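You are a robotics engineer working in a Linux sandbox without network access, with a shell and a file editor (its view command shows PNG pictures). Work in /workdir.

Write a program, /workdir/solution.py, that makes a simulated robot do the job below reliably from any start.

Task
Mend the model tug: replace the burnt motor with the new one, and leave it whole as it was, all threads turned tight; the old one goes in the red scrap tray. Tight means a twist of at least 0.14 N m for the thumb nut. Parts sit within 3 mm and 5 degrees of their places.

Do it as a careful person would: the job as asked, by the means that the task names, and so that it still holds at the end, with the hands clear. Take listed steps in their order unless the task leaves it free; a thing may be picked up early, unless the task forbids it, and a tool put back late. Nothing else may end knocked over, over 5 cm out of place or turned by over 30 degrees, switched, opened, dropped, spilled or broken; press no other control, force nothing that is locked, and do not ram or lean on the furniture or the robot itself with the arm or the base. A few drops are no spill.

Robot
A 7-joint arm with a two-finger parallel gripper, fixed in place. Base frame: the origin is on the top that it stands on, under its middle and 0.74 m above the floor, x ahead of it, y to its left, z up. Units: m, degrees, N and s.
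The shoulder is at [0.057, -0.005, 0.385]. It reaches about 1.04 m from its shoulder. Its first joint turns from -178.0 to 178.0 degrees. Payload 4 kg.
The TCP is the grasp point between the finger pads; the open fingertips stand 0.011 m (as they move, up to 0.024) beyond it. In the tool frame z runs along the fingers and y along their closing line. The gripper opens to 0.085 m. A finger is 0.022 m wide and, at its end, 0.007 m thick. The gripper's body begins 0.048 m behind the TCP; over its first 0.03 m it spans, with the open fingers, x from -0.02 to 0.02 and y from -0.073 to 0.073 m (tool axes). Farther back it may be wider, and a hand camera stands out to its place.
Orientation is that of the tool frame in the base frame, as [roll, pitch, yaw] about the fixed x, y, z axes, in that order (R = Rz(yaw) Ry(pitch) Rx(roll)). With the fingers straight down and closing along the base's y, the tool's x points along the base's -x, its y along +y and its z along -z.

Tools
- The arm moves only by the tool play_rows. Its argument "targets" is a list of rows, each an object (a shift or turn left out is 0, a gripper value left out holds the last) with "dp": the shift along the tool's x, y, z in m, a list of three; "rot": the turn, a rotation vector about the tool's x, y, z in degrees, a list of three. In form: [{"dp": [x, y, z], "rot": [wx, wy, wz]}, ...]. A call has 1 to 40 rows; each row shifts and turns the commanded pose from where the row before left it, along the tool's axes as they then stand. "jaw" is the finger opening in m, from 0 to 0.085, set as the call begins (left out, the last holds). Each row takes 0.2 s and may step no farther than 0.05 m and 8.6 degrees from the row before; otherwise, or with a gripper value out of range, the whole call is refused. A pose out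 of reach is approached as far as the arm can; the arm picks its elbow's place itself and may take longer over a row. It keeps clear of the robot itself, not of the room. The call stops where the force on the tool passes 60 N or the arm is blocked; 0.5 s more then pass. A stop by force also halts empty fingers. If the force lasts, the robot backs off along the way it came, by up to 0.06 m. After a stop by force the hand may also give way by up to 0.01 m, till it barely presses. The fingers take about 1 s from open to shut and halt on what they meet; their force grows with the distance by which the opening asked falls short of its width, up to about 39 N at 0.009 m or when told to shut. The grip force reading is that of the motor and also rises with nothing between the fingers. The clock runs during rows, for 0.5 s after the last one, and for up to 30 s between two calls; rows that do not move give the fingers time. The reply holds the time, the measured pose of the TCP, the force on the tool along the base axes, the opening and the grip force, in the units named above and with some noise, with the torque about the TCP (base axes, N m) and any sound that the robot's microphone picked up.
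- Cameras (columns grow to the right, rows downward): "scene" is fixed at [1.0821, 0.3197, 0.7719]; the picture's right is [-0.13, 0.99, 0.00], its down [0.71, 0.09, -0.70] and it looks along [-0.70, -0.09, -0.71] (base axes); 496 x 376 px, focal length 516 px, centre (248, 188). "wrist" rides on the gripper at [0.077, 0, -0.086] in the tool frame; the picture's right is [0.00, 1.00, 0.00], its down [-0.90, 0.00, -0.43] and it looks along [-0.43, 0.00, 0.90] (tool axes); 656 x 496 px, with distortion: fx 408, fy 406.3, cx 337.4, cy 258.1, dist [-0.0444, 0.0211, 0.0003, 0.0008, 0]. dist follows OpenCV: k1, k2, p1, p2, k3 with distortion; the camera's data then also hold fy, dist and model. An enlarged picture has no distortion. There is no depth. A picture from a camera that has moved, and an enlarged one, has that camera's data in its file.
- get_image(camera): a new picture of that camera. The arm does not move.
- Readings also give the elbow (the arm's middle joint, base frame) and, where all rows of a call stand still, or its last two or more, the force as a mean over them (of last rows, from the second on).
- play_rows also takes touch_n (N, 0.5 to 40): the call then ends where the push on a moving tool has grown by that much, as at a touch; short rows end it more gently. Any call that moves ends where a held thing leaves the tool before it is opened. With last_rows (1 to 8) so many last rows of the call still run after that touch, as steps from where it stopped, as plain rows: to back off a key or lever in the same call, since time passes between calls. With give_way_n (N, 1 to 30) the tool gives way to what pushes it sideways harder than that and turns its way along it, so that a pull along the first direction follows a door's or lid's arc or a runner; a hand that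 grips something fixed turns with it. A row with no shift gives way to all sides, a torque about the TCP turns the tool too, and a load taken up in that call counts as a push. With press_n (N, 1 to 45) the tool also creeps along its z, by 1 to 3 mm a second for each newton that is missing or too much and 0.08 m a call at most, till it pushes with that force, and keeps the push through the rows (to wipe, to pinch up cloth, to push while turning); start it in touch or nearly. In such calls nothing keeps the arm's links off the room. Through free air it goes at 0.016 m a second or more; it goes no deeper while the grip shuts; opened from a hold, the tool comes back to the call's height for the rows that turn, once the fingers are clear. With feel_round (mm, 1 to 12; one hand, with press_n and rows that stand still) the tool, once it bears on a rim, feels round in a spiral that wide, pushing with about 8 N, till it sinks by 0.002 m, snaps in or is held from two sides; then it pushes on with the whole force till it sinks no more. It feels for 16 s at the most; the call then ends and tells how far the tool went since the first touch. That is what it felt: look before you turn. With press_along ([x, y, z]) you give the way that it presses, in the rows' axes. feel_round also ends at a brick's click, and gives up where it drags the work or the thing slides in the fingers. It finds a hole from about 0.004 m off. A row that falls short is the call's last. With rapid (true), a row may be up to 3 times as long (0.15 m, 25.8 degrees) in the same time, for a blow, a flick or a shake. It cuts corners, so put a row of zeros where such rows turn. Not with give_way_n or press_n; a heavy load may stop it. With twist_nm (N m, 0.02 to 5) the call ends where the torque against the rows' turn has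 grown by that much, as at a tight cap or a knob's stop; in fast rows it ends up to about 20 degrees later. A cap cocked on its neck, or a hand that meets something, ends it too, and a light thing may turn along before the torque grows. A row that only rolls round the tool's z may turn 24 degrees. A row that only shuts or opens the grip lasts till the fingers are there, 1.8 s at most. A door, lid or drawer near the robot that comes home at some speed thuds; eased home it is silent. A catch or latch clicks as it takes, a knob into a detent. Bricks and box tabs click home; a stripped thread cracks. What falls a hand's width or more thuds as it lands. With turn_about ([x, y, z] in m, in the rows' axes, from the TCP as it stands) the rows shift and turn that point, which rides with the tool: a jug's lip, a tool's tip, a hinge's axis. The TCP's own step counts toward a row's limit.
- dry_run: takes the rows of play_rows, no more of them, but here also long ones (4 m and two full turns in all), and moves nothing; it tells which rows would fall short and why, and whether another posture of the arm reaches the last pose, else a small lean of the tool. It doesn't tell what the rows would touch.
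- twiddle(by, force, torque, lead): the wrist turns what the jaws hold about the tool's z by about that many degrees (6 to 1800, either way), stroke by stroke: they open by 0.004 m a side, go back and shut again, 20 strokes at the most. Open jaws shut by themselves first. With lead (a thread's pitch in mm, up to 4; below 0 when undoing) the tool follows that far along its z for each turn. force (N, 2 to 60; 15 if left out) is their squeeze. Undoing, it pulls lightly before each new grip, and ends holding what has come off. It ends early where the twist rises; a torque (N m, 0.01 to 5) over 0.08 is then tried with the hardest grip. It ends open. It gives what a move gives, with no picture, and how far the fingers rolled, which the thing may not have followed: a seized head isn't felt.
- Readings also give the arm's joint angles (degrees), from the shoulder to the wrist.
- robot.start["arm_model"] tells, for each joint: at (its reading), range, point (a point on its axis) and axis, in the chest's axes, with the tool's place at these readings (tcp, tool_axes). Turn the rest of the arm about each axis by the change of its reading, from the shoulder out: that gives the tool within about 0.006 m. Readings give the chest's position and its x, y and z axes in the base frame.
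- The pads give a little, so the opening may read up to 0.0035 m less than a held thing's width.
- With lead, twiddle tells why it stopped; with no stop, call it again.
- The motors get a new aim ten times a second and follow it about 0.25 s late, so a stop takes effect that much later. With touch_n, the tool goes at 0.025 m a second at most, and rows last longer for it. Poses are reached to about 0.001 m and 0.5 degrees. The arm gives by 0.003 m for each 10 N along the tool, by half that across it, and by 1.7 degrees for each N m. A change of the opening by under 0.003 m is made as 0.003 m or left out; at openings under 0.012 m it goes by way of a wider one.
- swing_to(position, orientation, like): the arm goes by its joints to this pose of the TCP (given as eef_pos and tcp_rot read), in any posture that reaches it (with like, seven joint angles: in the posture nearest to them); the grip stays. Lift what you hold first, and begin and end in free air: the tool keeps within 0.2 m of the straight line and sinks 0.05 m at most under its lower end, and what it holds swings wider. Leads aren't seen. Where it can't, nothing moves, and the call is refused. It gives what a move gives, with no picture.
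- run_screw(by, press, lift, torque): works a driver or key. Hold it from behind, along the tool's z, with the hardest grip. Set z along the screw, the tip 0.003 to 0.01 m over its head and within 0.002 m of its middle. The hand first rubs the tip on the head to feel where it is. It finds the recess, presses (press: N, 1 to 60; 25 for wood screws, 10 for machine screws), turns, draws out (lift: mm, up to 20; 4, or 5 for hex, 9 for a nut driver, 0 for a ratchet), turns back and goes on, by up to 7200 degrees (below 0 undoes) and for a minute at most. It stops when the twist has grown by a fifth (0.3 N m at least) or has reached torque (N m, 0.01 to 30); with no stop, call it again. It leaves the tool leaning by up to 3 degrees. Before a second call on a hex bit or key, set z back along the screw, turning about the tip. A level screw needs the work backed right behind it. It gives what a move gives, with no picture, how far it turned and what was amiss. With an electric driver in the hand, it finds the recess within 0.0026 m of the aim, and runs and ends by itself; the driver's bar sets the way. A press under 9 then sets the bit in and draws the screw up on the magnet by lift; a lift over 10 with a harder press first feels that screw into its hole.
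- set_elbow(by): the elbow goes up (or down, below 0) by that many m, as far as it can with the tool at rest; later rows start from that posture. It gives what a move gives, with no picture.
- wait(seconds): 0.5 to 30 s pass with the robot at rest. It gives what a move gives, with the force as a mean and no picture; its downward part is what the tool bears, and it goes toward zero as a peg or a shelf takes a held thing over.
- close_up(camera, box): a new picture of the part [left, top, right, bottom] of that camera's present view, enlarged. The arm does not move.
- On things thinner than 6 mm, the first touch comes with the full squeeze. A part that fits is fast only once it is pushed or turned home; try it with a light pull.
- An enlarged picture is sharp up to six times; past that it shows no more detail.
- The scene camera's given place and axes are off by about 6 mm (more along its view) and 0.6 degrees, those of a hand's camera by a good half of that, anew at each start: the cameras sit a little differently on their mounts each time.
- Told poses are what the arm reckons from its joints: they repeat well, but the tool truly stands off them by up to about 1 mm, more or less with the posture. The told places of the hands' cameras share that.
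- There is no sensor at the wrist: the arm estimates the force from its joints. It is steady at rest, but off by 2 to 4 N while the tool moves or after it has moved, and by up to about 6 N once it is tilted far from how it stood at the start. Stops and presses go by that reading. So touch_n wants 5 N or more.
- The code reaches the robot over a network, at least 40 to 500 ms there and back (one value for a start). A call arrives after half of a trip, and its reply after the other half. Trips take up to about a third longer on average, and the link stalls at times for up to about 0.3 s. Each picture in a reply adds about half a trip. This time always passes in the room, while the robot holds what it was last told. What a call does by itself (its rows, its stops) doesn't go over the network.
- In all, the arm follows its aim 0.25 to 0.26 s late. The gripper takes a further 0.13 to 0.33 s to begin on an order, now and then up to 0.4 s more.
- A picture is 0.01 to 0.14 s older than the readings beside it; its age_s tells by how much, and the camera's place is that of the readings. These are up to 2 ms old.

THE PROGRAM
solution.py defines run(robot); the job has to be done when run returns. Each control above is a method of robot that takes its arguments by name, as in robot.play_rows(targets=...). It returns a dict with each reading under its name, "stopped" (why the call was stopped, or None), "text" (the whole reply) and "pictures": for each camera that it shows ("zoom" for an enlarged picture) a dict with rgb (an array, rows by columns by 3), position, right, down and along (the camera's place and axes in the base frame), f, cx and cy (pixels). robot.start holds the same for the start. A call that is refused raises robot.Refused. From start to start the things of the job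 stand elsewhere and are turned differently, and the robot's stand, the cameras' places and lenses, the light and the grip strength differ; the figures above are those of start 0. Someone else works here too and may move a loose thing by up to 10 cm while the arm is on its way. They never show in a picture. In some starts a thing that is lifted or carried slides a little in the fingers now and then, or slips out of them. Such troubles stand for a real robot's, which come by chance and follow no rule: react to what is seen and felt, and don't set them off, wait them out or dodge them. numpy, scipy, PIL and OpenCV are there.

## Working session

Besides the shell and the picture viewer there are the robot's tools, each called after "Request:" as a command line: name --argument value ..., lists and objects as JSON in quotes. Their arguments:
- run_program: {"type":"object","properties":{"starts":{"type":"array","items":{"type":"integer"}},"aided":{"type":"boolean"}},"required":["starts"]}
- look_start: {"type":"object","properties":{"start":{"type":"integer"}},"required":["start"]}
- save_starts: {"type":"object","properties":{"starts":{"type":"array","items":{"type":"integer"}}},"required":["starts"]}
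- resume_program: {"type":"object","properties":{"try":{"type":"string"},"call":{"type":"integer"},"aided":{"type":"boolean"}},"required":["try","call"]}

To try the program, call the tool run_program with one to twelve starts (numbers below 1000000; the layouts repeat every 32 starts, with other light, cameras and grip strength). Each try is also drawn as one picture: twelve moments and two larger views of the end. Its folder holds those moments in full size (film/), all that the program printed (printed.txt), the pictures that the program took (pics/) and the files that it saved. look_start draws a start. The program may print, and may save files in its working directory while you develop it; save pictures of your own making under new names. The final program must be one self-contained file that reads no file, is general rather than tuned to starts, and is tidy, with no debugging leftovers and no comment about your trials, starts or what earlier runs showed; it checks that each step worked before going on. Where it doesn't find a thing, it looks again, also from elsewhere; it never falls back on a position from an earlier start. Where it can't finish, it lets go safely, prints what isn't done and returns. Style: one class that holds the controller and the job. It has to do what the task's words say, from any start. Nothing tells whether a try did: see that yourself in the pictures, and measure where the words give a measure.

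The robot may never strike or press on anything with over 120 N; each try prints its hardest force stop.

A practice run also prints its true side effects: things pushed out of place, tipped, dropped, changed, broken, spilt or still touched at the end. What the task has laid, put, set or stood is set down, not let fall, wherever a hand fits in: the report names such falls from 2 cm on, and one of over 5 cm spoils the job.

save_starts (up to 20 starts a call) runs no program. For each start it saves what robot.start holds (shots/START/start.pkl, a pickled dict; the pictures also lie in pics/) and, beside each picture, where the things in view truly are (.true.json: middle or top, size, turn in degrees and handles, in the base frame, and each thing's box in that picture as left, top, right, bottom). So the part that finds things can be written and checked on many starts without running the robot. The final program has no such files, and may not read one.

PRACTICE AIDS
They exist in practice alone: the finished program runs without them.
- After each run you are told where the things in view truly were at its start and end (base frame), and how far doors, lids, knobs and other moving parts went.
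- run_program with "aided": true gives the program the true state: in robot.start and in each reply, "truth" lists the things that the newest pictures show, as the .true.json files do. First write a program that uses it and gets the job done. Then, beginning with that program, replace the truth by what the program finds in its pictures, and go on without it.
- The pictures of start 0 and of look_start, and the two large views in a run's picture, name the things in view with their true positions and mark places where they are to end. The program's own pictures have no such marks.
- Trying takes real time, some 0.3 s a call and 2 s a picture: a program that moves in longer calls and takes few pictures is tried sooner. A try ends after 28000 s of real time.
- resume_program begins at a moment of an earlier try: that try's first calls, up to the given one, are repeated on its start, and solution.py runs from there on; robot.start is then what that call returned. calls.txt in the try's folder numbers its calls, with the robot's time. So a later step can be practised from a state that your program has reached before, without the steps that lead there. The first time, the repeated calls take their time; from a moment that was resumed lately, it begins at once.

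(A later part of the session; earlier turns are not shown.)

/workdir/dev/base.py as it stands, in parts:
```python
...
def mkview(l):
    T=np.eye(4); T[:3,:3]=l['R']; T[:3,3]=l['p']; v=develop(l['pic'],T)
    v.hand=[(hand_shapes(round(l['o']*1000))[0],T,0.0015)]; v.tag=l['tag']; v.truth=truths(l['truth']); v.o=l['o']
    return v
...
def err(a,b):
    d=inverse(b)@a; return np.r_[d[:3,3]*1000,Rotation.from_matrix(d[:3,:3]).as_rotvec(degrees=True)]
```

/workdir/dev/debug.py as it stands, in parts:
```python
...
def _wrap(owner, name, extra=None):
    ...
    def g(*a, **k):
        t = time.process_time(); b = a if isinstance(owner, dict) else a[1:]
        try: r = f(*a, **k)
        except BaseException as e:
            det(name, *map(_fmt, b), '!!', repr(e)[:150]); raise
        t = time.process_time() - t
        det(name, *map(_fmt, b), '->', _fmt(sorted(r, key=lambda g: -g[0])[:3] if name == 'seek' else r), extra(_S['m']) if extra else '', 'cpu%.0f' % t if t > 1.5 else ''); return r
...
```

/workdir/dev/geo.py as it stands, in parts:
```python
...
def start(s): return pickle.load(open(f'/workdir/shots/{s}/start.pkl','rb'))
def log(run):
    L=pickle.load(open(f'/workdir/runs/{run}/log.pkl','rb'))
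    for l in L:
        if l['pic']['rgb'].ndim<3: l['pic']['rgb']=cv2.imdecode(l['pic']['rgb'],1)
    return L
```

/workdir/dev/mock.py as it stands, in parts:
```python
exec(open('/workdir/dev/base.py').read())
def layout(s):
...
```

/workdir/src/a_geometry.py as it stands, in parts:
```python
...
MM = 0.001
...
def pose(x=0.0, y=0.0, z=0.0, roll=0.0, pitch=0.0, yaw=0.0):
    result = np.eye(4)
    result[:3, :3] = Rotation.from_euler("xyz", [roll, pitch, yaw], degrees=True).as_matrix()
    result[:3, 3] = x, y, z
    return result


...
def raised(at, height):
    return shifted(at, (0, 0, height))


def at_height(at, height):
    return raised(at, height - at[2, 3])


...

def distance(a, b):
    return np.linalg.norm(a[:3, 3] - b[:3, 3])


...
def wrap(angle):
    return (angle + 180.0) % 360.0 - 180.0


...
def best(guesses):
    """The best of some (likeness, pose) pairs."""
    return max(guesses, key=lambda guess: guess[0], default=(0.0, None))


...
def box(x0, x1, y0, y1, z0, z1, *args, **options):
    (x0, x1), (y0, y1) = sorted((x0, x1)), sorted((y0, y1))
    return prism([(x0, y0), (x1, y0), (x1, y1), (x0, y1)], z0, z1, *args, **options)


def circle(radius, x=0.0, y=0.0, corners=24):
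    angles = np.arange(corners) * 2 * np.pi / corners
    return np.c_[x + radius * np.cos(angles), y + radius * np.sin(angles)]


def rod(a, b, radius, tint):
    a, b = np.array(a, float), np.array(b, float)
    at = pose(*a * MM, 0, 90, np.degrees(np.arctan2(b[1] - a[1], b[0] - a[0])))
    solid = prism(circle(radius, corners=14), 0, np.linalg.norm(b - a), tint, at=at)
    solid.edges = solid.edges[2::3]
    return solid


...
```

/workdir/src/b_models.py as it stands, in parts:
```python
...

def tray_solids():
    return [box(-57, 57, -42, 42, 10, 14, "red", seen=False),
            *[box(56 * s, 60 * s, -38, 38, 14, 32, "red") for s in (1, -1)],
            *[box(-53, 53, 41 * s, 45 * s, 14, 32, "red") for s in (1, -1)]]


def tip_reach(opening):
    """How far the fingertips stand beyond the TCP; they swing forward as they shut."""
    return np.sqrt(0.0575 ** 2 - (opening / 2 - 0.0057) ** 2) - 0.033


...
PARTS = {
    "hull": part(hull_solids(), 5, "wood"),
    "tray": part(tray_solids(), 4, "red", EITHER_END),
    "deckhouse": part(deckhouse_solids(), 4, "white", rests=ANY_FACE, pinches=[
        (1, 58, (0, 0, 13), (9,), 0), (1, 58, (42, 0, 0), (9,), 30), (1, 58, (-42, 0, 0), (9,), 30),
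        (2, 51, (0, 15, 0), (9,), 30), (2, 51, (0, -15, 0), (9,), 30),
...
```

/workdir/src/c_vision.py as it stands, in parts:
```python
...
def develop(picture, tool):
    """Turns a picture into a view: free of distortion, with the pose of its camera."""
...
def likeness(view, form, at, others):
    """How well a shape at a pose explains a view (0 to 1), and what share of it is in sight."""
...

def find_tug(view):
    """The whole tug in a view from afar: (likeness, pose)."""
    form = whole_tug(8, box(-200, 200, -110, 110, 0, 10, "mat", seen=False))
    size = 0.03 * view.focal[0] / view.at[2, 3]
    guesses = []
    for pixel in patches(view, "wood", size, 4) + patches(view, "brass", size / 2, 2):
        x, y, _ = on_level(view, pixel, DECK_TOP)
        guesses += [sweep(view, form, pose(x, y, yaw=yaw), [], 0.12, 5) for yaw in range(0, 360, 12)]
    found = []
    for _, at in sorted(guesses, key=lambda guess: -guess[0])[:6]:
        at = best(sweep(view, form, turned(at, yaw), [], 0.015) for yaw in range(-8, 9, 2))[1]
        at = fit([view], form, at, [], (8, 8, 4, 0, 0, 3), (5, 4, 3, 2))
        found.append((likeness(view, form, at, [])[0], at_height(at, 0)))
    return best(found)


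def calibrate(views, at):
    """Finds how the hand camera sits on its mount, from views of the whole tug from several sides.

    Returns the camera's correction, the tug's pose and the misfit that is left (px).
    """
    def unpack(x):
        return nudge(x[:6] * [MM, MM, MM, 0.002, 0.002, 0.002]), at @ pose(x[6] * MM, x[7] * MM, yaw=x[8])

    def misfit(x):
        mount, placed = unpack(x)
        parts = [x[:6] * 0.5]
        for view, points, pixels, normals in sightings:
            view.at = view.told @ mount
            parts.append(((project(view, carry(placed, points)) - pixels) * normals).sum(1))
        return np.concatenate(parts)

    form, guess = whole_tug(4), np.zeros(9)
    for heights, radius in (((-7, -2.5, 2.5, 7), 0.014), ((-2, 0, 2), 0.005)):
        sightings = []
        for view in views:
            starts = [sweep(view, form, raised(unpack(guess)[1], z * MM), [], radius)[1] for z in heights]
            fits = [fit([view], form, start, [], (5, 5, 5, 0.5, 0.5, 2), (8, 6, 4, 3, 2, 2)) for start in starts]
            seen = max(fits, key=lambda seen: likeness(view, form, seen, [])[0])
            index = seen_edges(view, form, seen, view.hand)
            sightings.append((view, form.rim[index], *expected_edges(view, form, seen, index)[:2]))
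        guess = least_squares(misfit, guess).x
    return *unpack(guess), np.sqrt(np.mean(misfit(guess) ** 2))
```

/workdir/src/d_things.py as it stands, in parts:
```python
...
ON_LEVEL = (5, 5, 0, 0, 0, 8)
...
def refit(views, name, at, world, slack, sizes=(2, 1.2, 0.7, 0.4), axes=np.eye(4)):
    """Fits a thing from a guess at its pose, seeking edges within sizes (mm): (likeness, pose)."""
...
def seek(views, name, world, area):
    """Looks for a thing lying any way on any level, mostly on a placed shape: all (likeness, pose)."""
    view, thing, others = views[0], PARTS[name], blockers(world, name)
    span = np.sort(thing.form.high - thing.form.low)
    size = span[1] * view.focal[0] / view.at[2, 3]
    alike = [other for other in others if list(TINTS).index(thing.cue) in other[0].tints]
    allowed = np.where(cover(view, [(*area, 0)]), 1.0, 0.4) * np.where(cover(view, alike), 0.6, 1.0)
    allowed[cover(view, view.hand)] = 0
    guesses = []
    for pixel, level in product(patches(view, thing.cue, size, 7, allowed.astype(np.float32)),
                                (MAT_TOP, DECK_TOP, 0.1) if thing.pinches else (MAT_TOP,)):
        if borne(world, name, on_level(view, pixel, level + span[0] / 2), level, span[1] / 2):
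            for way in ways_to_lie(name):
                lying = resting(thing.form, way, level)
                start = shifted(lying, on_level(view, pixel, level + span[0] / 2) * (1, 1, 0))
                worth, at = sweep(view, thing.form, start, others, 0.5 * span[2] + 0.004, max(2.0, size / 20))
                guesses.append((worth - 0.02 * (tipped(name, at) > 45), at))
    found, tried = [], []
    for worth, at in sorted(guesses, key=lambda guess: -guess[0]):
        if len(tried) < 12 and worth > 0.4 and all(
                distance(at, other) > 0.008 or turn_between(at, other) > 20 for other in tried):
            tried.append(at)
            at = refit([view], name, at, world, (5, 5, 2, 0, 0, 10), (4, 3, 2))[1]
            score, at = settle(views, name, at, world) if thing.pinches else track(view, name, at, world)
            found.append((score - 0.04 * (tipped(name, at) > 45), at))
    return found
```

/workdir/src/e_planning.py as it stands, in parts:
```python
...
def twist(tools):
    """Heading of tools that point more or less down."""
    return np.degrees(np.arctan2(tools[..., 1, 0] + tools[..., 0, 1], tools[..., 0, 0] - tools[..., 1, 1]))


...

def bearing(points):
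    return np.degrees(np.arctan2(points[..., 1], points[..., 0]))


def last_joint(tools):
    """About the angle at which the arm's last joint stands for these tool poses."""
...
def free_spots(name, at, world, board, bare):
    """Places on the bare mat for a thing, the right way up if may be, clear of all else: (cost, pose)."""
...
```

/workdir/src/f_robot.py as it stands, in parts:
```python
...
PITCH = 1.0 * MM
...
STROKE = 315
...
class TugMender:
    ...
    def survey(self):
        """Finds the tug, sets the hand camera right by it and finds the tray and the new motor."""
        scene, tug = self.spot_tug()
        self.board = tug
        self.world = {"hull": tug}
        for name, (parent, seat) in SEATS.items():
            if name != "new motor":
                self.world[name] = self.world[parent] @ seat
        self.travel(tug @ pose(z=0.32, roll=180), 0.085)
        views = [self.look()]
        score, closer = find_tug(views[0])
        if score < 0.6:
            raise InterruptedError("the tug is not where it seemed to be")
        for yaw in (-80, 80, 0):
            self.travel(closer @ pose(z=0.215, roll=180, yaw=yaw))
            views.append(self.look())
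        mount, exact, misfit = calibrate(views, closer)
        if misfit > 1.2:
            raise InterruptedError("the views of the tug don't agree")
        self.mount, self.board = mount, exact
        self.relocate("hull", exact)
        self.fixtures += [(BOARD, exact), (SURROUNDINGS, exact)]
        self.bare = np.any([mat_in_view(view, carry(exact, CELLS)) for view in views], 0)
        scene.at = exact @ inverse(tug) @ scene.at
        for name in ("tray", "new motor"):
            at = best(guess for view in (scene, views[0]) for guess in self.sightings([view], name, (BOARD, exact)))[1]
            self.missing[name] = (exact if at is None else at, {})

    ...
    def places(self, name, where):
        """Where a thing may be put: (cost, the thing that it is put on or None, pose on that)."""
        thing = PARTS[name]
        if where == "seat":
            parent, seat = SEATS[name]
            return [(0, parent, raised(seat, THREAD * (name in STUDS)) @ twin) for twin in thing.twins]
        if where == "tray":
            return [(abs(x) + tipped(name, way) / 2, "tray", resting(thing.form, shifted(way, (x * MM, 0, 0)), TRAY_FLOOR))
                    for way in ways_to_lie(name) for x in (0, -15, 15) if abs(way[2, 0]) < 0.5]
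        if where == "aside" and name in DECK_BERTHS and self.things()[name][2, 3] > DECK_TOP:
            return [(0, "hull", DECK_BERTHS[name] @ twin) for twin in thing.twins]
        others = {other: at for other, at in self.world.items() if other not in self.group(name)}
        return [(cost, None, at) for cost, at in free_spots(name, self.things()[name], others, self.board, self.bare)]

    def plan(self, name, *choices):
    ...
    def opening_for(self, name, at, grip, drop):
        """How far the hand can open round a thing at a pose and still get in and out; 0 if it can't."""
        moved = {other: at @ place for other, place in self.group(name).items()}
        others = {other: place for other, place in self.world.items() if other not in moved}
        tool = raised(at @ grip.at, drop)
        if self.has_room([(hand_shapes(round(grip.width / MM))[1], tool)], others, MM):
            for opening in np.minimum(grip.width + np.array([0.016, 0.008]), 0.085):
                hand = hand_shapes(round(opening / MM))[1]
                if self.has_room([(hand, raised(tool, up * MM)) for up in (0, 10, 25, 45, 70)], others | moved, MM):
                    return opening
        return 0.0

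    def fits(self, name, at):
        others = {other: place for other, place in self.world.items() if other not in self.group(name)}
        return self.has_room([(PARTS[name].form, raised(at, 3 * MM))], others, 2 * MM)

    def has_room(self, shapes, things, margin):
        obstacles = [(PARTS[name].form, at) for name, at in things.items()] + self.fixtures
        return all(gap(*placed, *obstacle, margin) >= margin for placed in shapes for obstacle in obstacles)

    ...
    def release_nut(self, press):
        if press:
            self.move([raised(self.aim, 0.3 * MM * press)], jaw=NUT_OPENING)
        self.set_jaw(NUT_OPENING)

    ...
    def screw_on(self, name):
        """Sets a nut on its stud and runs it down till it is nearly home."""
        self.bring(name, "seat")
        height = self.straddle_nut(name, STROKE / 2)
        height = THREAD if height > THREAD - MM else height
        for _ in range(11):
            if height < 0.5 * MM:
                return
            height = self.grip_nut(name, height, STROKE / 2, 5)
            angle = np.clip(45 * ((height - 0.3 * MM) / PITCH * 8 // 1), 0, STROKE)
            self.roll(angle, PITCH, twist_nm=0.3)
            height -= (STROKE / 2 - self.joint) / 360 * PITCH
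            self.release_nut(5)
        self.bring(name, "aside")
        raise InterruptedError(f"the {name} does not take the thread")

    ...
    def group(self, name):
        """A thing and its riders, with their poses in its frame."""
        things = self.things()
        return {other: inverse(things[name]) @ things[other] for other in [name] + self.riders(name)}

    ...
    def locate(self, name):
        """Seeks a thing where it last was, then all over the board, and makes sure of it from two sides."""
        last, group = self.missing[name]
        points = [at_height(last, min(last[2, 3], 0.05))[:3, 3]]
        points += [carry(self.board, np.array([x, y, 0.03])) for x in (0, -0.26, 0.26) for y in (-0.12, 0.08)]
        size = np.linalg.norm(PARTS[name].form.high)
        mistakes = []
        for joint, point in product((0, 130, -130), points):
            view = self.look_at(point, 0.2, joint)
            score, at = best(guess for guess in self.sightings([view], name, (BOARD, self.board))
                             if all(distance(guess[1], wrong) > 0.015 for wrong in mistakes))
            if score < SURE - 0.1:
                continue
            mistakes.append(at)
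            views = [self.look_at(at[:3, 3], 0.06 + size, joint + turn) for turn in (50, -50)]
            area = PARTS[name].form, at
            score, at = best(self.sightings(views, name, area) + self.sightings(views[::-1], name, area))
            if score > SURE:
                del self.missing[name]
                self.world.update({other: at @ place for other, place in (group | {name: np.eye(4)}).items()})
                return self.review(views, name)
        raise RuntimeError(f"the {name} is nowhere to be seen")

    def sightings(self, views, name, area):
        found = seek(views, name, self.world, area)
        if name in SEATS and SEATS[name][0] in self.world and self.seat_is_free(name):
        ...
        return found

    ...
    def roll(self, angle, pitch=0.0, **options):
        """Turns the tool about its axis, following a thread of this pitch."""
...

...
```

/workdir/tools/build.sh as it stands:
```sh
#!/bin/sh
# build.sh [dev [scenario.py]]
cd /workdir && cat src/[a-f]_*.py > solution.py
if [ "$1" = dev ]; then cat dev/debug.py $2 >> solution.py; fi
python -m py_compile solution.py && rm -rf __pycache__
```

View /workdir/view/a.png

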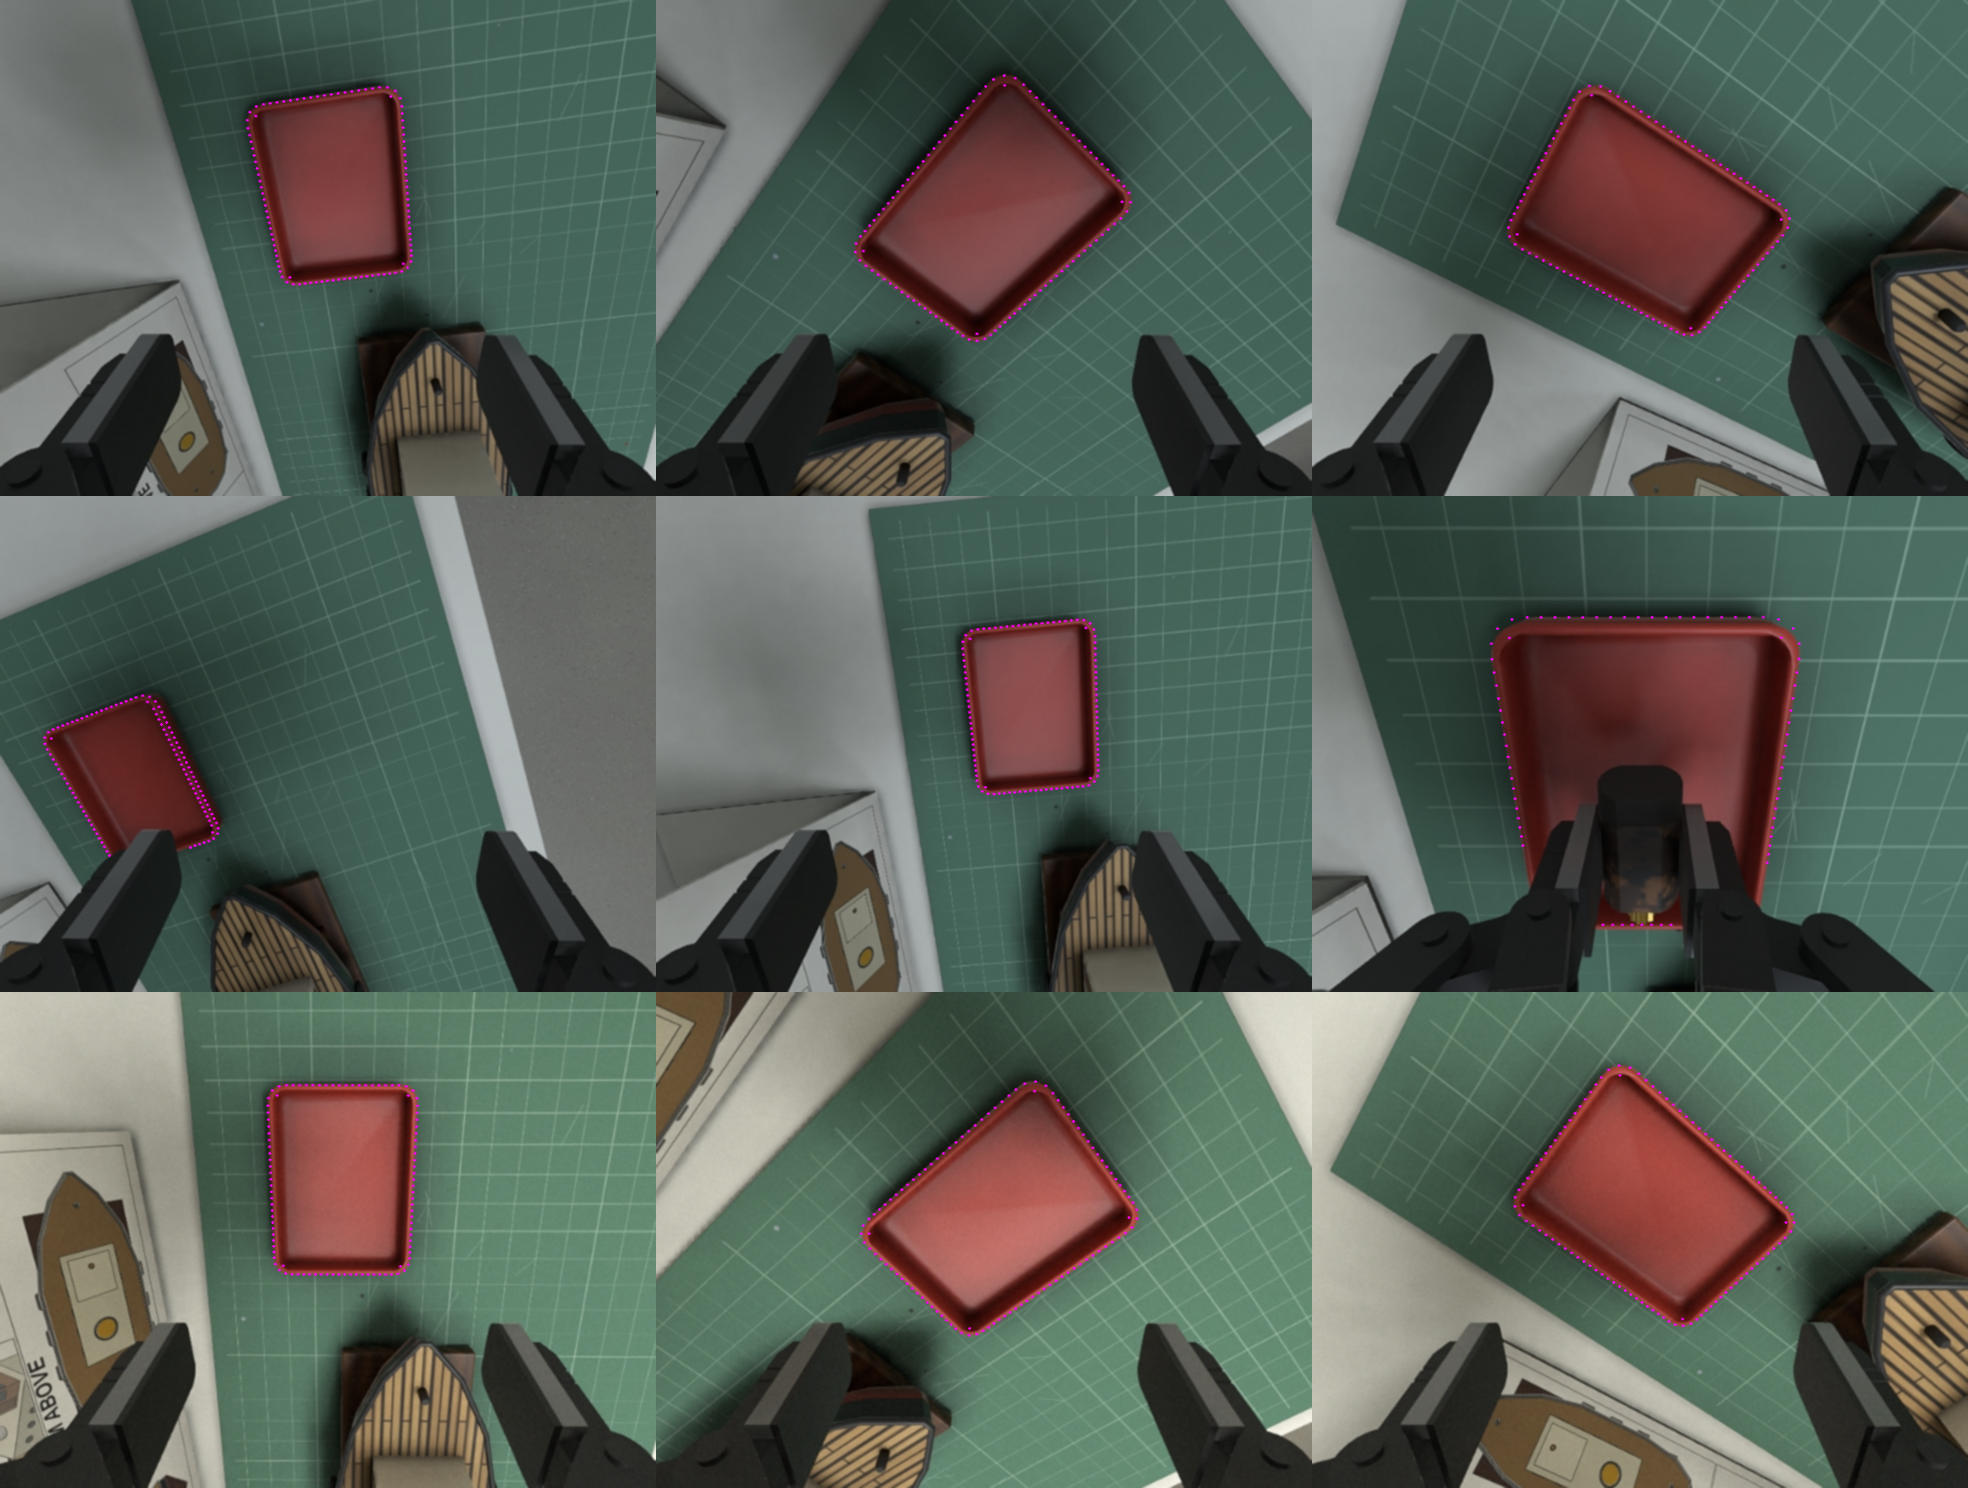

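```bash
cd /workdir && cat > tools/ed.py <<'E'
"""usage: from ed import sub; sub('f', old, new)"""
import glob
def sub(k,old,new,n=1):
    f=glob.glob(f'/workdir/src/{k}_*.py')[0] if len(k)==1 else k; s=open(f).read()
    assert s.count(old)==n,(s.count(old),old[:80]); open(f,'w').write(s.replace(old,new))
def between(k,a,b,new):
    f=glob.glob(f'/workdir/src/{k}_*.py')[0] if len(k)==1 else k; s=open(f).read()
    assert s.count(a)==1,(s.count(a),a); i=s.index(a); j=s.index(b,i+1); open(f,'w').write(s[:i]+new+s[j:])
E
PYTHONPATH=tools python - <<'E'
from ed import *
between('b','def tray_solids():','def tip_reach','''def tray_solids():
    corner = circle(8, 50.3, 35.5, 12)[:4]
    rim = list(np.r_[corner, corner[::-1] * (-1, 1), -corner, corner[::-1] * (1, -1)])
    return ([box(-55, 55, -40, 40, 10, 14, "red", seen=False)]
            + [box(55 * s, 58.5 * s, -38, 38, 14, 30, "red", seen=False) for s in (1, -1)]
            + [box(-53, 53, 40 * s, 43.5 * s, 14, 30, "red", seen=False) for s in (1, -1)]
            + [rod((*a, 29.6), (*b, 29.6), 2, "red") for a, b in zip(rim, rim[1:] + rim[:1])])


''')
sub('d','refit([view], name, at, world, (5, 5, 2, 0, 0, 10), (4, 3, 2))','refit([view], name, at, world, ON_LEVEL, (4, 3, 2))')
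sub('f','''        others = {other: at for other, at in self.world.items() if other not in self.group(name)}
        return [(cost, None, at) for cost, at in free_spots(name, self.things()[name], others, self.board, self.bare)]
''','''        spots = free_spots(name, self.things()[name], self.obstacles(name), self.board, self.bare)
        return [(cost, None, at) for cost, at in spots]
''')
sub('f','''        others = {other: place for other, place in self.world.items() if other not in moved}
        tool = raised''','''        others = self.obstacles(name)
        tool = raised''')
sub('f','''        others = {other: place for other, place in self.world.items() if other not in self.group(name)}
        return self.has_room([(PARTS[name].form, raised(at, 3 * MM))], others, 2 * MM)
''','''        return self.has_room([(PARTS[name].form, raised(at, 3 * MM))], self.obstacles(name), 2 * MM)

    def obstacles(self, name):
        """All that is in the way of a thing; what is missing may still be where it was."""
        things = self.world | {other: last @ place for last, group in self.missing.values()
                               for other, place in group.items()}
        return {other: at for other, at in things.items() if other not in self.group(name)}
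''')
sub('f','''            self.roll(angle, PITCH, twist_nm=0.3)
            height -= (STROKE / 2 - self.joint) / 360 * PITCH
            self.release_nut(5)
''','''            heading = twist(self.tool)
            resists = self.roll(angle, PITCH, twist_nm=0.3)
            height -= (angle + wrap(heading - angle / 2 - twist(self.tool)) - angle / 2) / 360 * PITCH
            self.release_nut(5)
            if resists and height < 1.5 * MM:
                return
''')
sub('f','(angle + wrap(heading - angle / 2 - twist(self.tool)) - angle / 2)','(angle / 2 + wrap(heading - twist(self.tool) - angle / 2))')
sub('f','''            score, at = best(self.sightings(views, name, area) + self.sightings(views[::-1], name, area))
''','''            found = self.sightings(views, name, area) + self.sightings(views[::-1], name, area)
            score, at = best(guess for guess in found if distance(guess[1], at) < 0.03 + size)
''')
sub('dev/debug.py','''        try: r = f(*a, **k)
        except BaseException as e:''','''        if name == 'track' and _S.get('in'): return f(*a, **k)
        _S['in'] = name == 'seek'
        try: r = f(*a, **k); _S['in'] = False
        except BaseException as e:''')
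E
cat > /tmp/a.py <<'E'
exec(open('/workdir/dev/base.py').read())
V=[]
for run,idx in (('022_start44',(1,)),('022_start53',(1,3))):
    L=geo.log(run); V+=[mkview(L[i]) for i in idx]
for r in sorted(glob.glob('runs/019_*'))+sorted(glob.glob('runs/020_*')):
    L=geo.log(r[5:]); V+=[mkview(l) for l in L if l['tag']=='high'][:1]
src=open('src/c_vision.py').read(); a=src.index('def find_tug'); b=src.index('def calibrate')
R=[]
for var in (src[a:b],src[a:b].replace('(8, 8, 4, 0, 0, 3), (5, 4, 3, 2)','(8, 8, 8, 0.5, 0.5, 3), (6, 5, 4, 3, 2)')):
    exec(var); o=[]
    for v in V:
        s,at=find_tug(v); o.append('%.2f/%.0f'%(s,distance(at,v.truth['hull'])*1000))
    print(*o)
E
python /tmp/a.py
```

```text
0.74/3 0.47/11 0.65/4 0.52/12 0.71/3 0.75/4 0.49/9 0.76/1 0.53/5 0.75/4 0.77/1 0.73/5 0.73/2 0.76/4 0.74/2 0.49/9 0.79/3 0.50/13 0.75/4 0.75/2 0.72/2 0.74/3 0.71/2 0.78/7 0.75/2 0.77/5 0.73/3
0.77/4 0.49/11 0.77/2 0.61/8 0.73/3 0.78/4 0.72/5 0.76/1 0.63/2 0.76/4 0.79/1 0.76/6 0.74/2 0.77/4 0.75/2 0.59/4 0.79/2 0.59/10 0.76/4 0.75/2 0.75/2 0.78/4 0.73/1 0.78/6 0.78/3 0.78/6 0.76/4
```

```bash
cd /workdir && PYTHONPATH=tools python - <<'E'
from ed import *
sub('c','(8, 8, 4, 0, 0, 3), (5, 4, 3, 2)','(8, 8, 8, 0.5, 0.5, 3), (6, 5, 4, 3, 2)')
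sub('c','found.append((likeness(view, form, at, [])[0], at_height(at, 0)))','found.append((likeness(view, form, at, [])[0], pose(*at[:2, 3], yaw=bearing(at[:3, 0]))))')
sub('e','''def bearing(points):
    return np.degrees(np.arctan2(points[..., 1], points[..., 0]))


''','')
sub('a','''def distance(a, b):''','''def bearing(points):
    return np.degrees(np.arctan2(points[..., 1], points[..., 0]))


def distance(a, b):''')
sub('f','''        if score < 0.6:
            raise InterruptedError("the tug is not where''','''        if score < 0.4:
            raise InterruptedError("the tug is not where''')
E
cat > /tmp/a.py <<'E'
exec(open('/workdir/dev/base.py').read())
L=geo.log('022_start53')
for first in (1,3):
    V=[mkview(L[i]) for i in (first,4,5,6)]
    s,at=find_tug(V[0]); m,e,r=calibrate(V,at); print(s,err(at,V[0].truth['hull']),err(m,np.eye(4)),err(e,V[0].truth['hull']),r)
o=[]
for s in range(32):
    try: S=geo.start(s)
    except Exception: continue
    v=develop(S['pictures']['scene'],np.eye(4)); o.append('%.2f'%find_tug(v)[0])
print(*o)
E
python /tmp/a.py; tools/build.sh dev
```

```text
0.49227573417267273 [10.49  0.88  0.    0.    0.    0.34] [ 0.09 -1.1   2.61 -0.12 -0.26 -0.03] [ 0.53  0.33  0.    0.    0.   -0.03] 0.3706937363912521
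0.7737979163310579 [ 1.89 -1.25  0.    0.    0.    0.04] [ 0.13 -1.12  2.6  -0.13 -0.27  0.01] [ 0.54  0.33  0.    0.    0.   -0.08] 0.3693770972636819
0.76 0.76 0.76 0.77 0.76 0.74 0.74 0.72 0.72 0.78 0.76 0.72 0.74 0.74 0.74 0.77 0.75 0.72 0.74 0.73 0.75 0.75 0.75 0.75 0.75 0.75 0.72 0.75 0.74 0.74 0.77 0.78
```

Request:
run_program --starts '[96,99,102,105,106,109,113,117]' --aided true

```text
start 96: the program ran to its end; ended at 993 s after 582 calls; force stops 0; side effects: none; picture: runs/023_start96/film.png
truly, at the start (base frame, m): new motor middle [0.313, 0.251, 0.02], turned -167.0 degrees; tug deckhouse middle [0.462, 0.26, 0.102], turned 45.0 degrees; tug wheelhouse middle [0.486, 0.284, 0.143], turned 45.0 degrees; yellow funnel middle [0.44, 0.238, 0.143], turned 45.0 degrees; tug tray top [0.592, 0.461, 0.014], turned 45.0 degrees; tug hull middle [0.462, 0.26, 0.062], turned 45.0 degrees; tug repair board middle [0.483, 0.238, 0.005], turned 45.0 degrees
truly, at the end (base frame, m): tug deckhouse middle [0.465, 0.258, 0.102], turned 46.0 degrees; tug wheelhouse middle [0.489, 0.283, 0.143], turned 46.0 degrees; yellow funnel middle [0.444, 0.237, 0.143], turned 46.0 degrees; burnt motor middle [0.59, 0.458, 0.024], turned 45.0 degrees; tug tray top [0.594, 0.462, 0.014], turned 45.0 degrees; tug hull middle [0.465, 0.258, 0.062], turned 46.0 degrees; tug repair board middle [0.484, 0.239, 0.005], turned 45.0 degrees; red scrap tray middle [0.594, 0.462, 0.021], turned 45.0 degrees; leaflet middle [0.271, 0.49, 0.133], turned 39.0 degrees
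Trying again: the arm did not get there.
The tug is mended.
t 992.9 pics 90

start 99: the program ran to its end; ended at 656 s after 283 calls; force stops 0; side effects: none; picture: runs/023_start99/film.png
truly, at the start (base frame, m): new motor middle [0.164, 0.242, 0.02], turned -78.0 degrees; tug deckhouse middle [0.093, 0.51, 0.102], turned 90.0 degrees; tug wheelhouse middle [0.093, 0.544, 0.143], turned 90.0 degrees; yellow funnel middle [0.093, 0.48, 0.143], turned 90.0 degrees; tug tray top [0.043, 0.745, 0.014], turned 90.0 degrees
truly, at the end (base frame, m): new motor middle [0.11, 0.191, 0.02], turned -82.0 degrees; blue motor clamp middle [-0.008, 0.332, 0.014], turned 105.0 degrees; tug deckhouse middle [0.234, 0.499, 0.04], turned 75.0 degrees; tug wheelhouse middle [0.242, 0.532, 0.081], turned 75.0 degrees; yellow funnel middle [0.226, 0.47, 0.081], turned 75.0 degrees; thumb nut middle [0.097, 0.425, 0.079], turned 157.0 degrees; thumb nut middle [0.094, 0.596, 0.079], turned 151.0 degrees; burnt motor middle [0.044, 0.741, 0.024], turned 90.0 degrees; tug tray top [0.043, 0.745, 0.014], turned 90.0 degrees; tug hull middle [0.096, 0.51, 0.062], turned 91.0 degrees; tug repair board middle [0.123, 0.51, 0.005], turned 90.0 degrees; red scrap tray middle [0.043, 0.745, 0.021], turned 90.0 degrees
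Trying again: the views of the tug don't agree.
solution.py:1591: UserWarning: Gimbal lock detected. Setting third angle to zero since it is not possible to uniquely determine all angles.
  if isinstance(x, (tuple, list)): return '[' + ' '.join(str(_fmt(y)) for y in x[:4]) + ']'
Trying again: the new motor is not where it was.
Stopped: there is no way to move the new motor. Not done: put the new motor in; put the clamp back; screw the fore nut on; screw the aft nut on; tighten the nuts; put the deckhouse back
t 655.7 pics 58

start 102: the program ran to its end; ended at 947 s after 572 calls; force stops 0; side effects: none; picture: runs/023_start102/film.png
truly, at the start (base frame, m): new motor middle [0.189, 0.21, 0.02], turned -121.0 degrees; tug deckhouse middle [0.426, 0.295, 0.102], turned 45.0 degrees; tug wheelhouse middle [0.45, 0.319, 0.143], turned 45.0 degrees; yellow funnel middle [0.405, 0.274, 0.143], turned 45.0 degrees; tug tray top [0.557, 0.496, 0.014], turned 45.0 degrees; tug hull middle [0.426, 0.295, 0.062], turned 45.0 degrees; tug repair board middle [0.448, 0.274, 0.005], turned 45.0 degrees; red scrap tray middle [0.557, 0.496, 0.021], turned 45.0 degrees
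truly, at the end (base frame, m): tug deckhouse middle [0.43, 0.294, 0.102], turned 46.0 degrees; tug wheelhouse middle [0.454, 0.318, 0.143], turned 46.0 degrees; yellow funnel middle [0.409, 0.272, 0.143], turned 46.0 degrees; burnt motor middle [0.555, 0.494, 0.024], turned 45.0 degrees; tug tray top [0.558, 0.497, 0.014], turned 45.0 degrees; tug hull middle [0.43, 0.293, 0.062], turned 46.0 degrees; tug repair board middle [0.448, 0.274, 0.005], turned 45.0 degrees; red scrap tray middle [0.558, 0.497, 0.021], turned 45.0 degrees; leaflet middle [0.279, 0.614, 0.133], turned 62.0 degrees
The tug is mended.
t 946.9 pics 90

start 105: the program ran to its end; ended at 911 s after 566 calls; force stops 0; side effects: none; picture: runs/023_start105/film.png
truly, at the start (base frame, m): new motor middle [0.033, 0.302, 0.02], turned 70.0 degrees; tug deckhouse middle [0.143, 0.51, 0.102], turned 90.0 degrees; tug wheelhouse middle [0.143, 0.544, 0.143], turned 90.0 degrees; yellow funnel middle [0.143, 0.48, 0.143], turned 90.0 degrees; tug tray top [0.093, 0.745, 0.014], turned 90.0 degrees; tug hull middle [0.143, 0.51, 0.062], turned 90.0 degrees; tug repair board middle [0.173, 0.51, 0.005], turned 90.0 degrees
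truly, at the end (base frame, m): tug deckhouse middle [0.145, 0.512, 0.102], turned 91.0 degrees; tug wheelhouse middle [0.144, 0.546, 0.143], turned 91.0 degrees; yellow funnel middle [0.145, 0.482, 0.143], turned 91.0 degrees; burnt motor middle [0.092, 0.741, 0.024], turned 90.0 degrees; tug tray top [0.093, 0.746, 0.014], turned 90.0 degrees; tug hull middle [0.145, 0.512, 0.062], turned 91.0 degrees; tug repair board middle [0.173, 0.511, 0.005], turned 90.0 degrees; leaflet middle [-0.132, 0.507, 0.133], turned 94.0 degrees; red scrap tray middle [0.093, 0.746, 0.021], turned 90.0 degrees
The tug is mended.
t 911.3 pics 90

start 106: the program ran to its end; ended at 1173 s after 648 calls; force stops 0; side effects: none; picture: runs/023_start106/film.png
truly, at the start (base frame, m): new motor middle [0.332, 0.266, 0.02], turned 28.0 degrees; tug deckhouse middle [0.462, 0.26, 0.102], turned 45.0 degrees; tug wheelhouse middle [0.486, 0.284, 0.143], turned 45.0 degrees; yellow funnel middle [0.44, 0.238, 0.143], turned 45.0 degrees; tug tray top [0.592, 0.461, 0.014], turned 45.0 degrees; leaflet middle [0.289, 0.523, 0.133], turned 36.0 degrees; tug hull middle [0.462, 0.26, 0.062], turned 45.0 degrees
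truly, at the end (base frame, m): tug deckhouse middle [0.461, 0.258, 0.102], turned 45.0 degrees; tug wheelhouse middle [0.485, 0.282, 0.143], turned 45.0 degrees; yellow funnel middle [0.44, 0.237, 0.143], turned 45.0 degrees; burnt motor middle [0.598, 0.458, 0.024], turned 151.0 degrees; tug tray top [0.592, 0.461, 0.014], turned 45.0 degrees; tug hull middle [0.461, 0.258, 0.062], turned 45.0 degrees; tug repair board middle [0.483, 0.238, 0.005], turned 45.0 degrees; red scrap tray middle [0.592, 0.461, 0.021], turned 45.0 degrees; leaflet middle [0.289, 0.523, 0.133], turned 36.0 degrees
solution.py:1591: UserWarning: Gimbal lock detected. Setting third angle to zero since it is not possible to uniquely determine all angles.
  if isinstance(x, (tuple, list)): return '[' + ' '.join(str(_fmt(y)) for y in x[:4]) + ']'
Trying again: the new motor is not where it was.
The tug is mended.
t 1173.0 pics 101

start 109: the program ran to its end; ended at 959 s after 594 calls; force stops 0; side effects: none; picture: runs/023_start109/film.png
truly, at the start (base frame, m): new motor middle [0.388, 0.059, 0.02], turned 62.0 degrees; tug deckhouse middle [0.462, 0.26, 0.102], turned 45.0 degrees; tug wheelhouse middle [0.486, 0.284, 0.143], turned 45.0 degrees; yellow funnel middle [0.44, 0.238, 0.143], turned 45.0 degrees; tug tray top [0.592, 0.461, 0.014], turned 45.0 degrees; tug hull middle [0.462, 0.26, 0.062], turned 45.0 degrees; tug repair board middle [0.483, 0.238, 0.005], turned 45.0 degrees; leaflet middle [0.264, 0.503, 0.133], turned 31.0 degrees; red scrap tray middle [0.592, 0.461, 0.021], turned 45.0 degrees
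truly, at the end (base frame, m): tug deckhouse middle [0.464, 0.258, 0.102], turned 46.0 degrees; tug wheelhouse middle [0.488, 0.282, 0.143], turned 46.0 degrees; yellow funnel middle [0.443, 0.237, 0.143], turned 46.0 degrees; burnt motor middle [0.59, 0.458, 0.024], turned 45.0 degrees; tug tray top [0.593, 0.461, 0.014], turned 45.0 degrees; tug hull middle [0.464, 0.258, 0.062], turned 46.0 degrees; tug repair board middle [0.483, 0.238, 0.005], turned 45.0 degrees; red scrap tray middle [0.593, 0.461, 0.021], turned 45.0 degrees; leaflet middle [0.264, 0.503, 0.133], turned 31.0 degrees
The tug is mended.
t 959.0 pics 90

start 113: the program ran to its end; ended at 1138 s after 637 calls; force stops 0; side effects: none; picture: runs/023_start113/film.png
truly, at the start (base frame, m): new motor middle [0.357, 0.298, 0.02], turned -115.0 degrees; tug deckhouse middle [0.462, 0.26, 0.102], turned 45.0 degrees; tug wheelhouse middle [0.486, 0.284, 0.143], turned 45.0 degrees; yellow funnel middle [0.441, 0.238, 0.143], turned 45.0 degrees; tug tray top [0.593, 0.461, 0.014], turned 45.0 degrees; leaflet middle [0.324, 0.509, 0.133], turned 41.0 degrees
truly, at the end (base frame, m): tug deckhouse middle [0.461, 0.259, 0.102], turned 45.0 degrees; tug wheelhouse middle [0.485, 0.283, 0.143], turned 45.0 degrees; yellow funnel middle [0.44, 0.238, 0.143], turned 45.0 degrees; burnt motor middle [0.588, 0.458, 0.024], turned 45.0 degrees; tug hull middle [0.461, 0.259, 0.062], turned 45.0 degrees; tug repair board middle [0.482, 0.238, 0.005], turned 45.0 degrees; leaflet middle [0.324, 0.509, 0.133], turned 41.0 degrees; red scrap tray middle [0.592, 0.461, 0.021], turned 45.0 degrees
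solution.py:1591: UserWarning: Gimbal lock detected. Setting third angle to zero since it is not possible to uniquely determine all angles.
  if isinstance(x, (tuple, list)): return '[' + ' '.join(str(_fmt(y)) for y in x[:4]) + ']'
Trying again: the new motor is not where it was.
The tug is mended.
t 1137.8 pics 101

start 117: the program ran to its end; ended at 908 s after 595 calls; force stops 0; side effects: none; picture: runs/023_start117/film.png
truly, at the start (base frame, m): new motor middle [0.238, 0.162, 0.02], turned 109.0 degrees; tug deckhouse middle [0.426, 0.295, 0.102], turned 45.0 degrees; tug wheelhouse middle [0.45, 0.319, 0.143], turned 45.0 degrees; yellow funnel middle [0.405, 0.274, 0.143], turned 45.0 degrees; tug tray top [0.557, 0.496, 0.014], turned 45.0 degrees; leaflet middle [0.268, 0.527, 0.133], turned 49.0 degrees; tug hull middle [0.426, 0.295, 0.062], turned 45.0 degrees; tug repair board middle [0.448, 0.274, 0.005], turned 45.0 degrees
truly, at the end (base frame, m): tug deckhouse middle [0.427, 0.296, 0.102], turned 45.0 degrees; tug wheelhouse middle [0.451, 0.32, 0.143], turned 45.0 degrees; yellow funnel middle [0.406, 0.274, 0.143], turned 45.0 degrees; burnt motor middle [0.555, 0.494, 0.024], turned 45.0 degrees; tug tray top [0.557, 0.497, 0.014], turned 45.0 degrees; tug hull middle [0.427, 0.295, 0.062], turned 45.0 degrees; tug repair board middle [0.448, 0.274, 0.005], turned 45.0 degrees; leaflet middle [0.268, 0.527, 0.133], turned 49.0 degrees; red scrap tray middle [0.557, 0.497, 0.021], turned 45.0 degrees
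Trying again: the new motor stops 3 mm short of its place.
The tug is mended.
t 908.3 pics 96
```

```bash
cd /workdir; for r in runs/023_*; do echo $r; grep -h " tighten \|SOUND\|STOP\|SHORT\|unreach\|!!" $r/detail.txt | cut -c1-330; done
```

```text
runs/023_start102
 860.3 tighten aft nut -> 240 22.0:0.02 22.0:0.01 22.0:0.14 22.0:-0.04 21.6:0.09 21.6:0.16 21.6:0.12 21.6:0.02 21.6:-0.01 21.6:0.04 21.6:0.05 21.6:0.12 20.4:0.04 20.4:0.20 20.4:0.18 20.8:0.40 
 887.7 tighten fore nut -> 135 21.2:0.12 21.2:0.19 20.8:0.17 20.8:0.09 20.8:0.24 20.8:0.16 20.8:0.26 20.8:0.39 21.2:0.41 
 907.6 tighten aft nut -> 45 22.0:0.18 20.4:-0.04 21.6:0.27 
runs/023_start105
 829.0 tighten aft nut -> 225 22.0:0.14 22.0:0.12 22.0:0.10 22.0:0.00 22.0:0.16 22.0:0.11 22.0:0.04 22.0:0.07 22.0:0.12 22.0:0.12 22.0:0.15 21.6:0.13 20.4:0.29 20.4:0.36 20.8:0.41 
 854.9 tighten fore nut -> 150 20.4:0.11 20.4:0.28 20.4:0.05 20.4:0.15 20.4:0.16 20.4:0.13 20.4:0.27 20.4:0.25 20.4:0.13 20.8:0.57 
 873.2 tighten aft nut -> 30 21.2:0.43 22.0:0.40 
runs/023_start106
 535.8 pick new motor grip w24 c0 !! InterruptedError('the new motor is not where it was')
 830.8 STOP stopped in row 11: the torque grew by the amount asked; the commanded pose is now the measured one
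 978.8 STOP stopped in row 5: the torque grew by the amount asked; the commanded pose is now the measured one
1059.8 tighten aft nut -> 630 20.3:0.04 20.3:-0.01 20.3:-0.06 20.3:-0.03 20.3:0.00 20.3:0.00 20.3:-0.19 20.3:0.04 20.3:-0.02 20.3:-0.01 20.3:0.03 20.3:0.02 20.3:0.02 20.3:0.06 20.3:-0.12 20.3:0.04 20.3:0.14 20.3:0.00 20.3:-0.09 20.3:-0.01 20.3:-0.14 20.3:0.08 20.3:0.02 20.3:-0.08 20.3:-0.08 20.3:0.01 20.3:0.00 20.3:0.16 20.3:0.0
1107.8 tighten fore nut -> 255 20.3:0.00 20.3:0.03 20.3:-0.07 20.3:0.01 20.3:0.03 20.3:0.02 20.3:0.10 20.3:0.15 20.3:0.26 20.3:0.01 20.3:0.08 20.3:0.13 20.3:0.19 20.3:0.20 20.3:0.14 20.9:0.30 20.9:0.31 
1132.8 tighten aft nut -> 45 22.0:0.04 20.3:0.03 21.6:0.38 
runs/023_start109
 708.9 STOP stopped in row 6: the torque grew by the amount asked; the commanded pose is now the measured one
 798.0 STOP stopped in row 12: the torque grew by the amount asked; the commanded pose is now the measured one
 867.5 tighten aft nut -> 630 20.3:0.07 20.3:0.05 20.3:0.16 20.3:0.09 20.3:0.23 20.3:0.13 20.3:0.20 20.3:0.03 20.3:0.04 20.3:-0.01 20.3:0.11 20.3:0.17 20.3:-0.01 20.3:0.22 20.3:0.19 20.3:0.20 20.3:0.17 20.3:0.20 20.3:0.21 20.3:0.09 20.3:0.16 22.0:0.12 22.0:0.30 22.0:0.20 22.0:0.23 22.0:0.13 22.0:0.32 22.0:0.19 22.0:-0.07 22.0:0.
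 901.5 tighten fore nut -> 150 20.3:0.29 20.3:0.21 20.3:0.33 20.3:0.26 20.3:0.22 20.3:0.30 20.3:0.30 20.3:0.18 20.3:0.52 20.9:0.40 
 919.1 tighten aft nut -> 15 22.0:0.30 
runs/023_start113
 499.1 pick new motor grip w51 c22 !! InterruptedError('the new motor is not where it was')
 694.0 STOP stopped in row 3: the torque grew by the amount asked; the commanded pose is now the measured one
 782.3 STOP stopped in row 6: the torque grew by the amount asked; the commanded pose is now the measured one
 797.3 STOP stopped in row 5: the torque grew by the amount asked; the commanded pose is now the measured one
1037.0 tighten aft nut -> 255 21.8:-0.12 21.8:-0.07 21.8:-0.05 21.8:-0.12 21.8:-0.07 21.8:0.07 21.8:-0.10 21.8:-0.06 21.8:-0.12 21.8:-0.25 21.8:-0.18 20.4:-0.30 20.4:0.02 20.4:0.02 20.4:0.14 21.1:0.30 22.1:0.11 
1072.3 tighten fore nut -> 195 22.1:0.05 22.1:0.20 22.1:0.01 22.1:0.02 22.1:0.16 22.1:0.06 22.1:-0.04 20.4:0.24 20.4:0.30 20.4:0.21 20.4:0.18 20.7:0.43 21.8:0.17 
1096.1 tighten aft nut -> 45 21.8:-0.03 20.4:0.04 21.8:0.26 
runs/023_start117
 450.1 put new motor hull (-509.6 95.5 85.0|0.0 0.0 -45.3) !! InterruptedError('the new motor stops 3 mm short of its place')
 829.2 tighten aft nut -> 240 22.0:0.00 22.0:0.08 22.0:0.00 22.0:-0.06 22.0:0.09 22.0:-0.01 22.0:-0.01 22.0:-0.03 22.0:0.09 22.0:0.12 21.7:0.14 20.8:-0.05 20.5:0.15 20.5:0.26 20.8:0.38 22.0:0.23 
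 856.6 tighten fore nut -> 150 21.1:0.22 21.1:0.12 21.1:0.06 21.1:0.08 21.1:0.14 21.1:0.17 21.1:0.14 21.1:0.21 21.1:0.20 22.0:0.32 
 874.7 tighten aft nut -> 30 20.8:-0.08 21.7:0.19 
runs/023_start96
 867.2 travel (-38.7 -16.8 167.3|180.0 0.0 142.4) 0.033 !! InterruptedError('the arm did not get there')
 867.2 tighten aft nut !! InterruptedError('the arm did not get there')
 898.3 tighten aft nut -> 255 21.8:-0.05 21.8:0.18 20.4:0.08 20.4:-0.08 20.4:-0.16 20.4:-0.12 20.4:-0.07 20.4:0.12 20.4:-0.09 20.4:0.00 20.4:-0.13 20.4:-0.07 20.4:0.06 20.4:0.17 20.7:0.29 21.1:0.19 22.1:0.13 
 931.6 tighten fore nut -> 195 21.1:-0.07 21.1:0.12 21.1:-0.02 21.1:0.03 21.8:0.01 21.8:0.20 21.8:0.13 21.8:0.19 21.8:0.27 21.8:0.00 20.4:0.00 20.7:0.45 21.1:0.49 
 952.0 tighten aft nut -> 45 21.1:-0.17 20.7:0.35 22.1:0.13 
runs/023_start99
 590.8 pick new motor grip w24 c0 !! InterruptedError('the new motor is not where it was')
 644.5 plan new motor seat mat !! RuntimeError('there is no way to move the new motor')
 644.5 bring new motor seat !! RuntimeError('there is no way to move the new motor')
```

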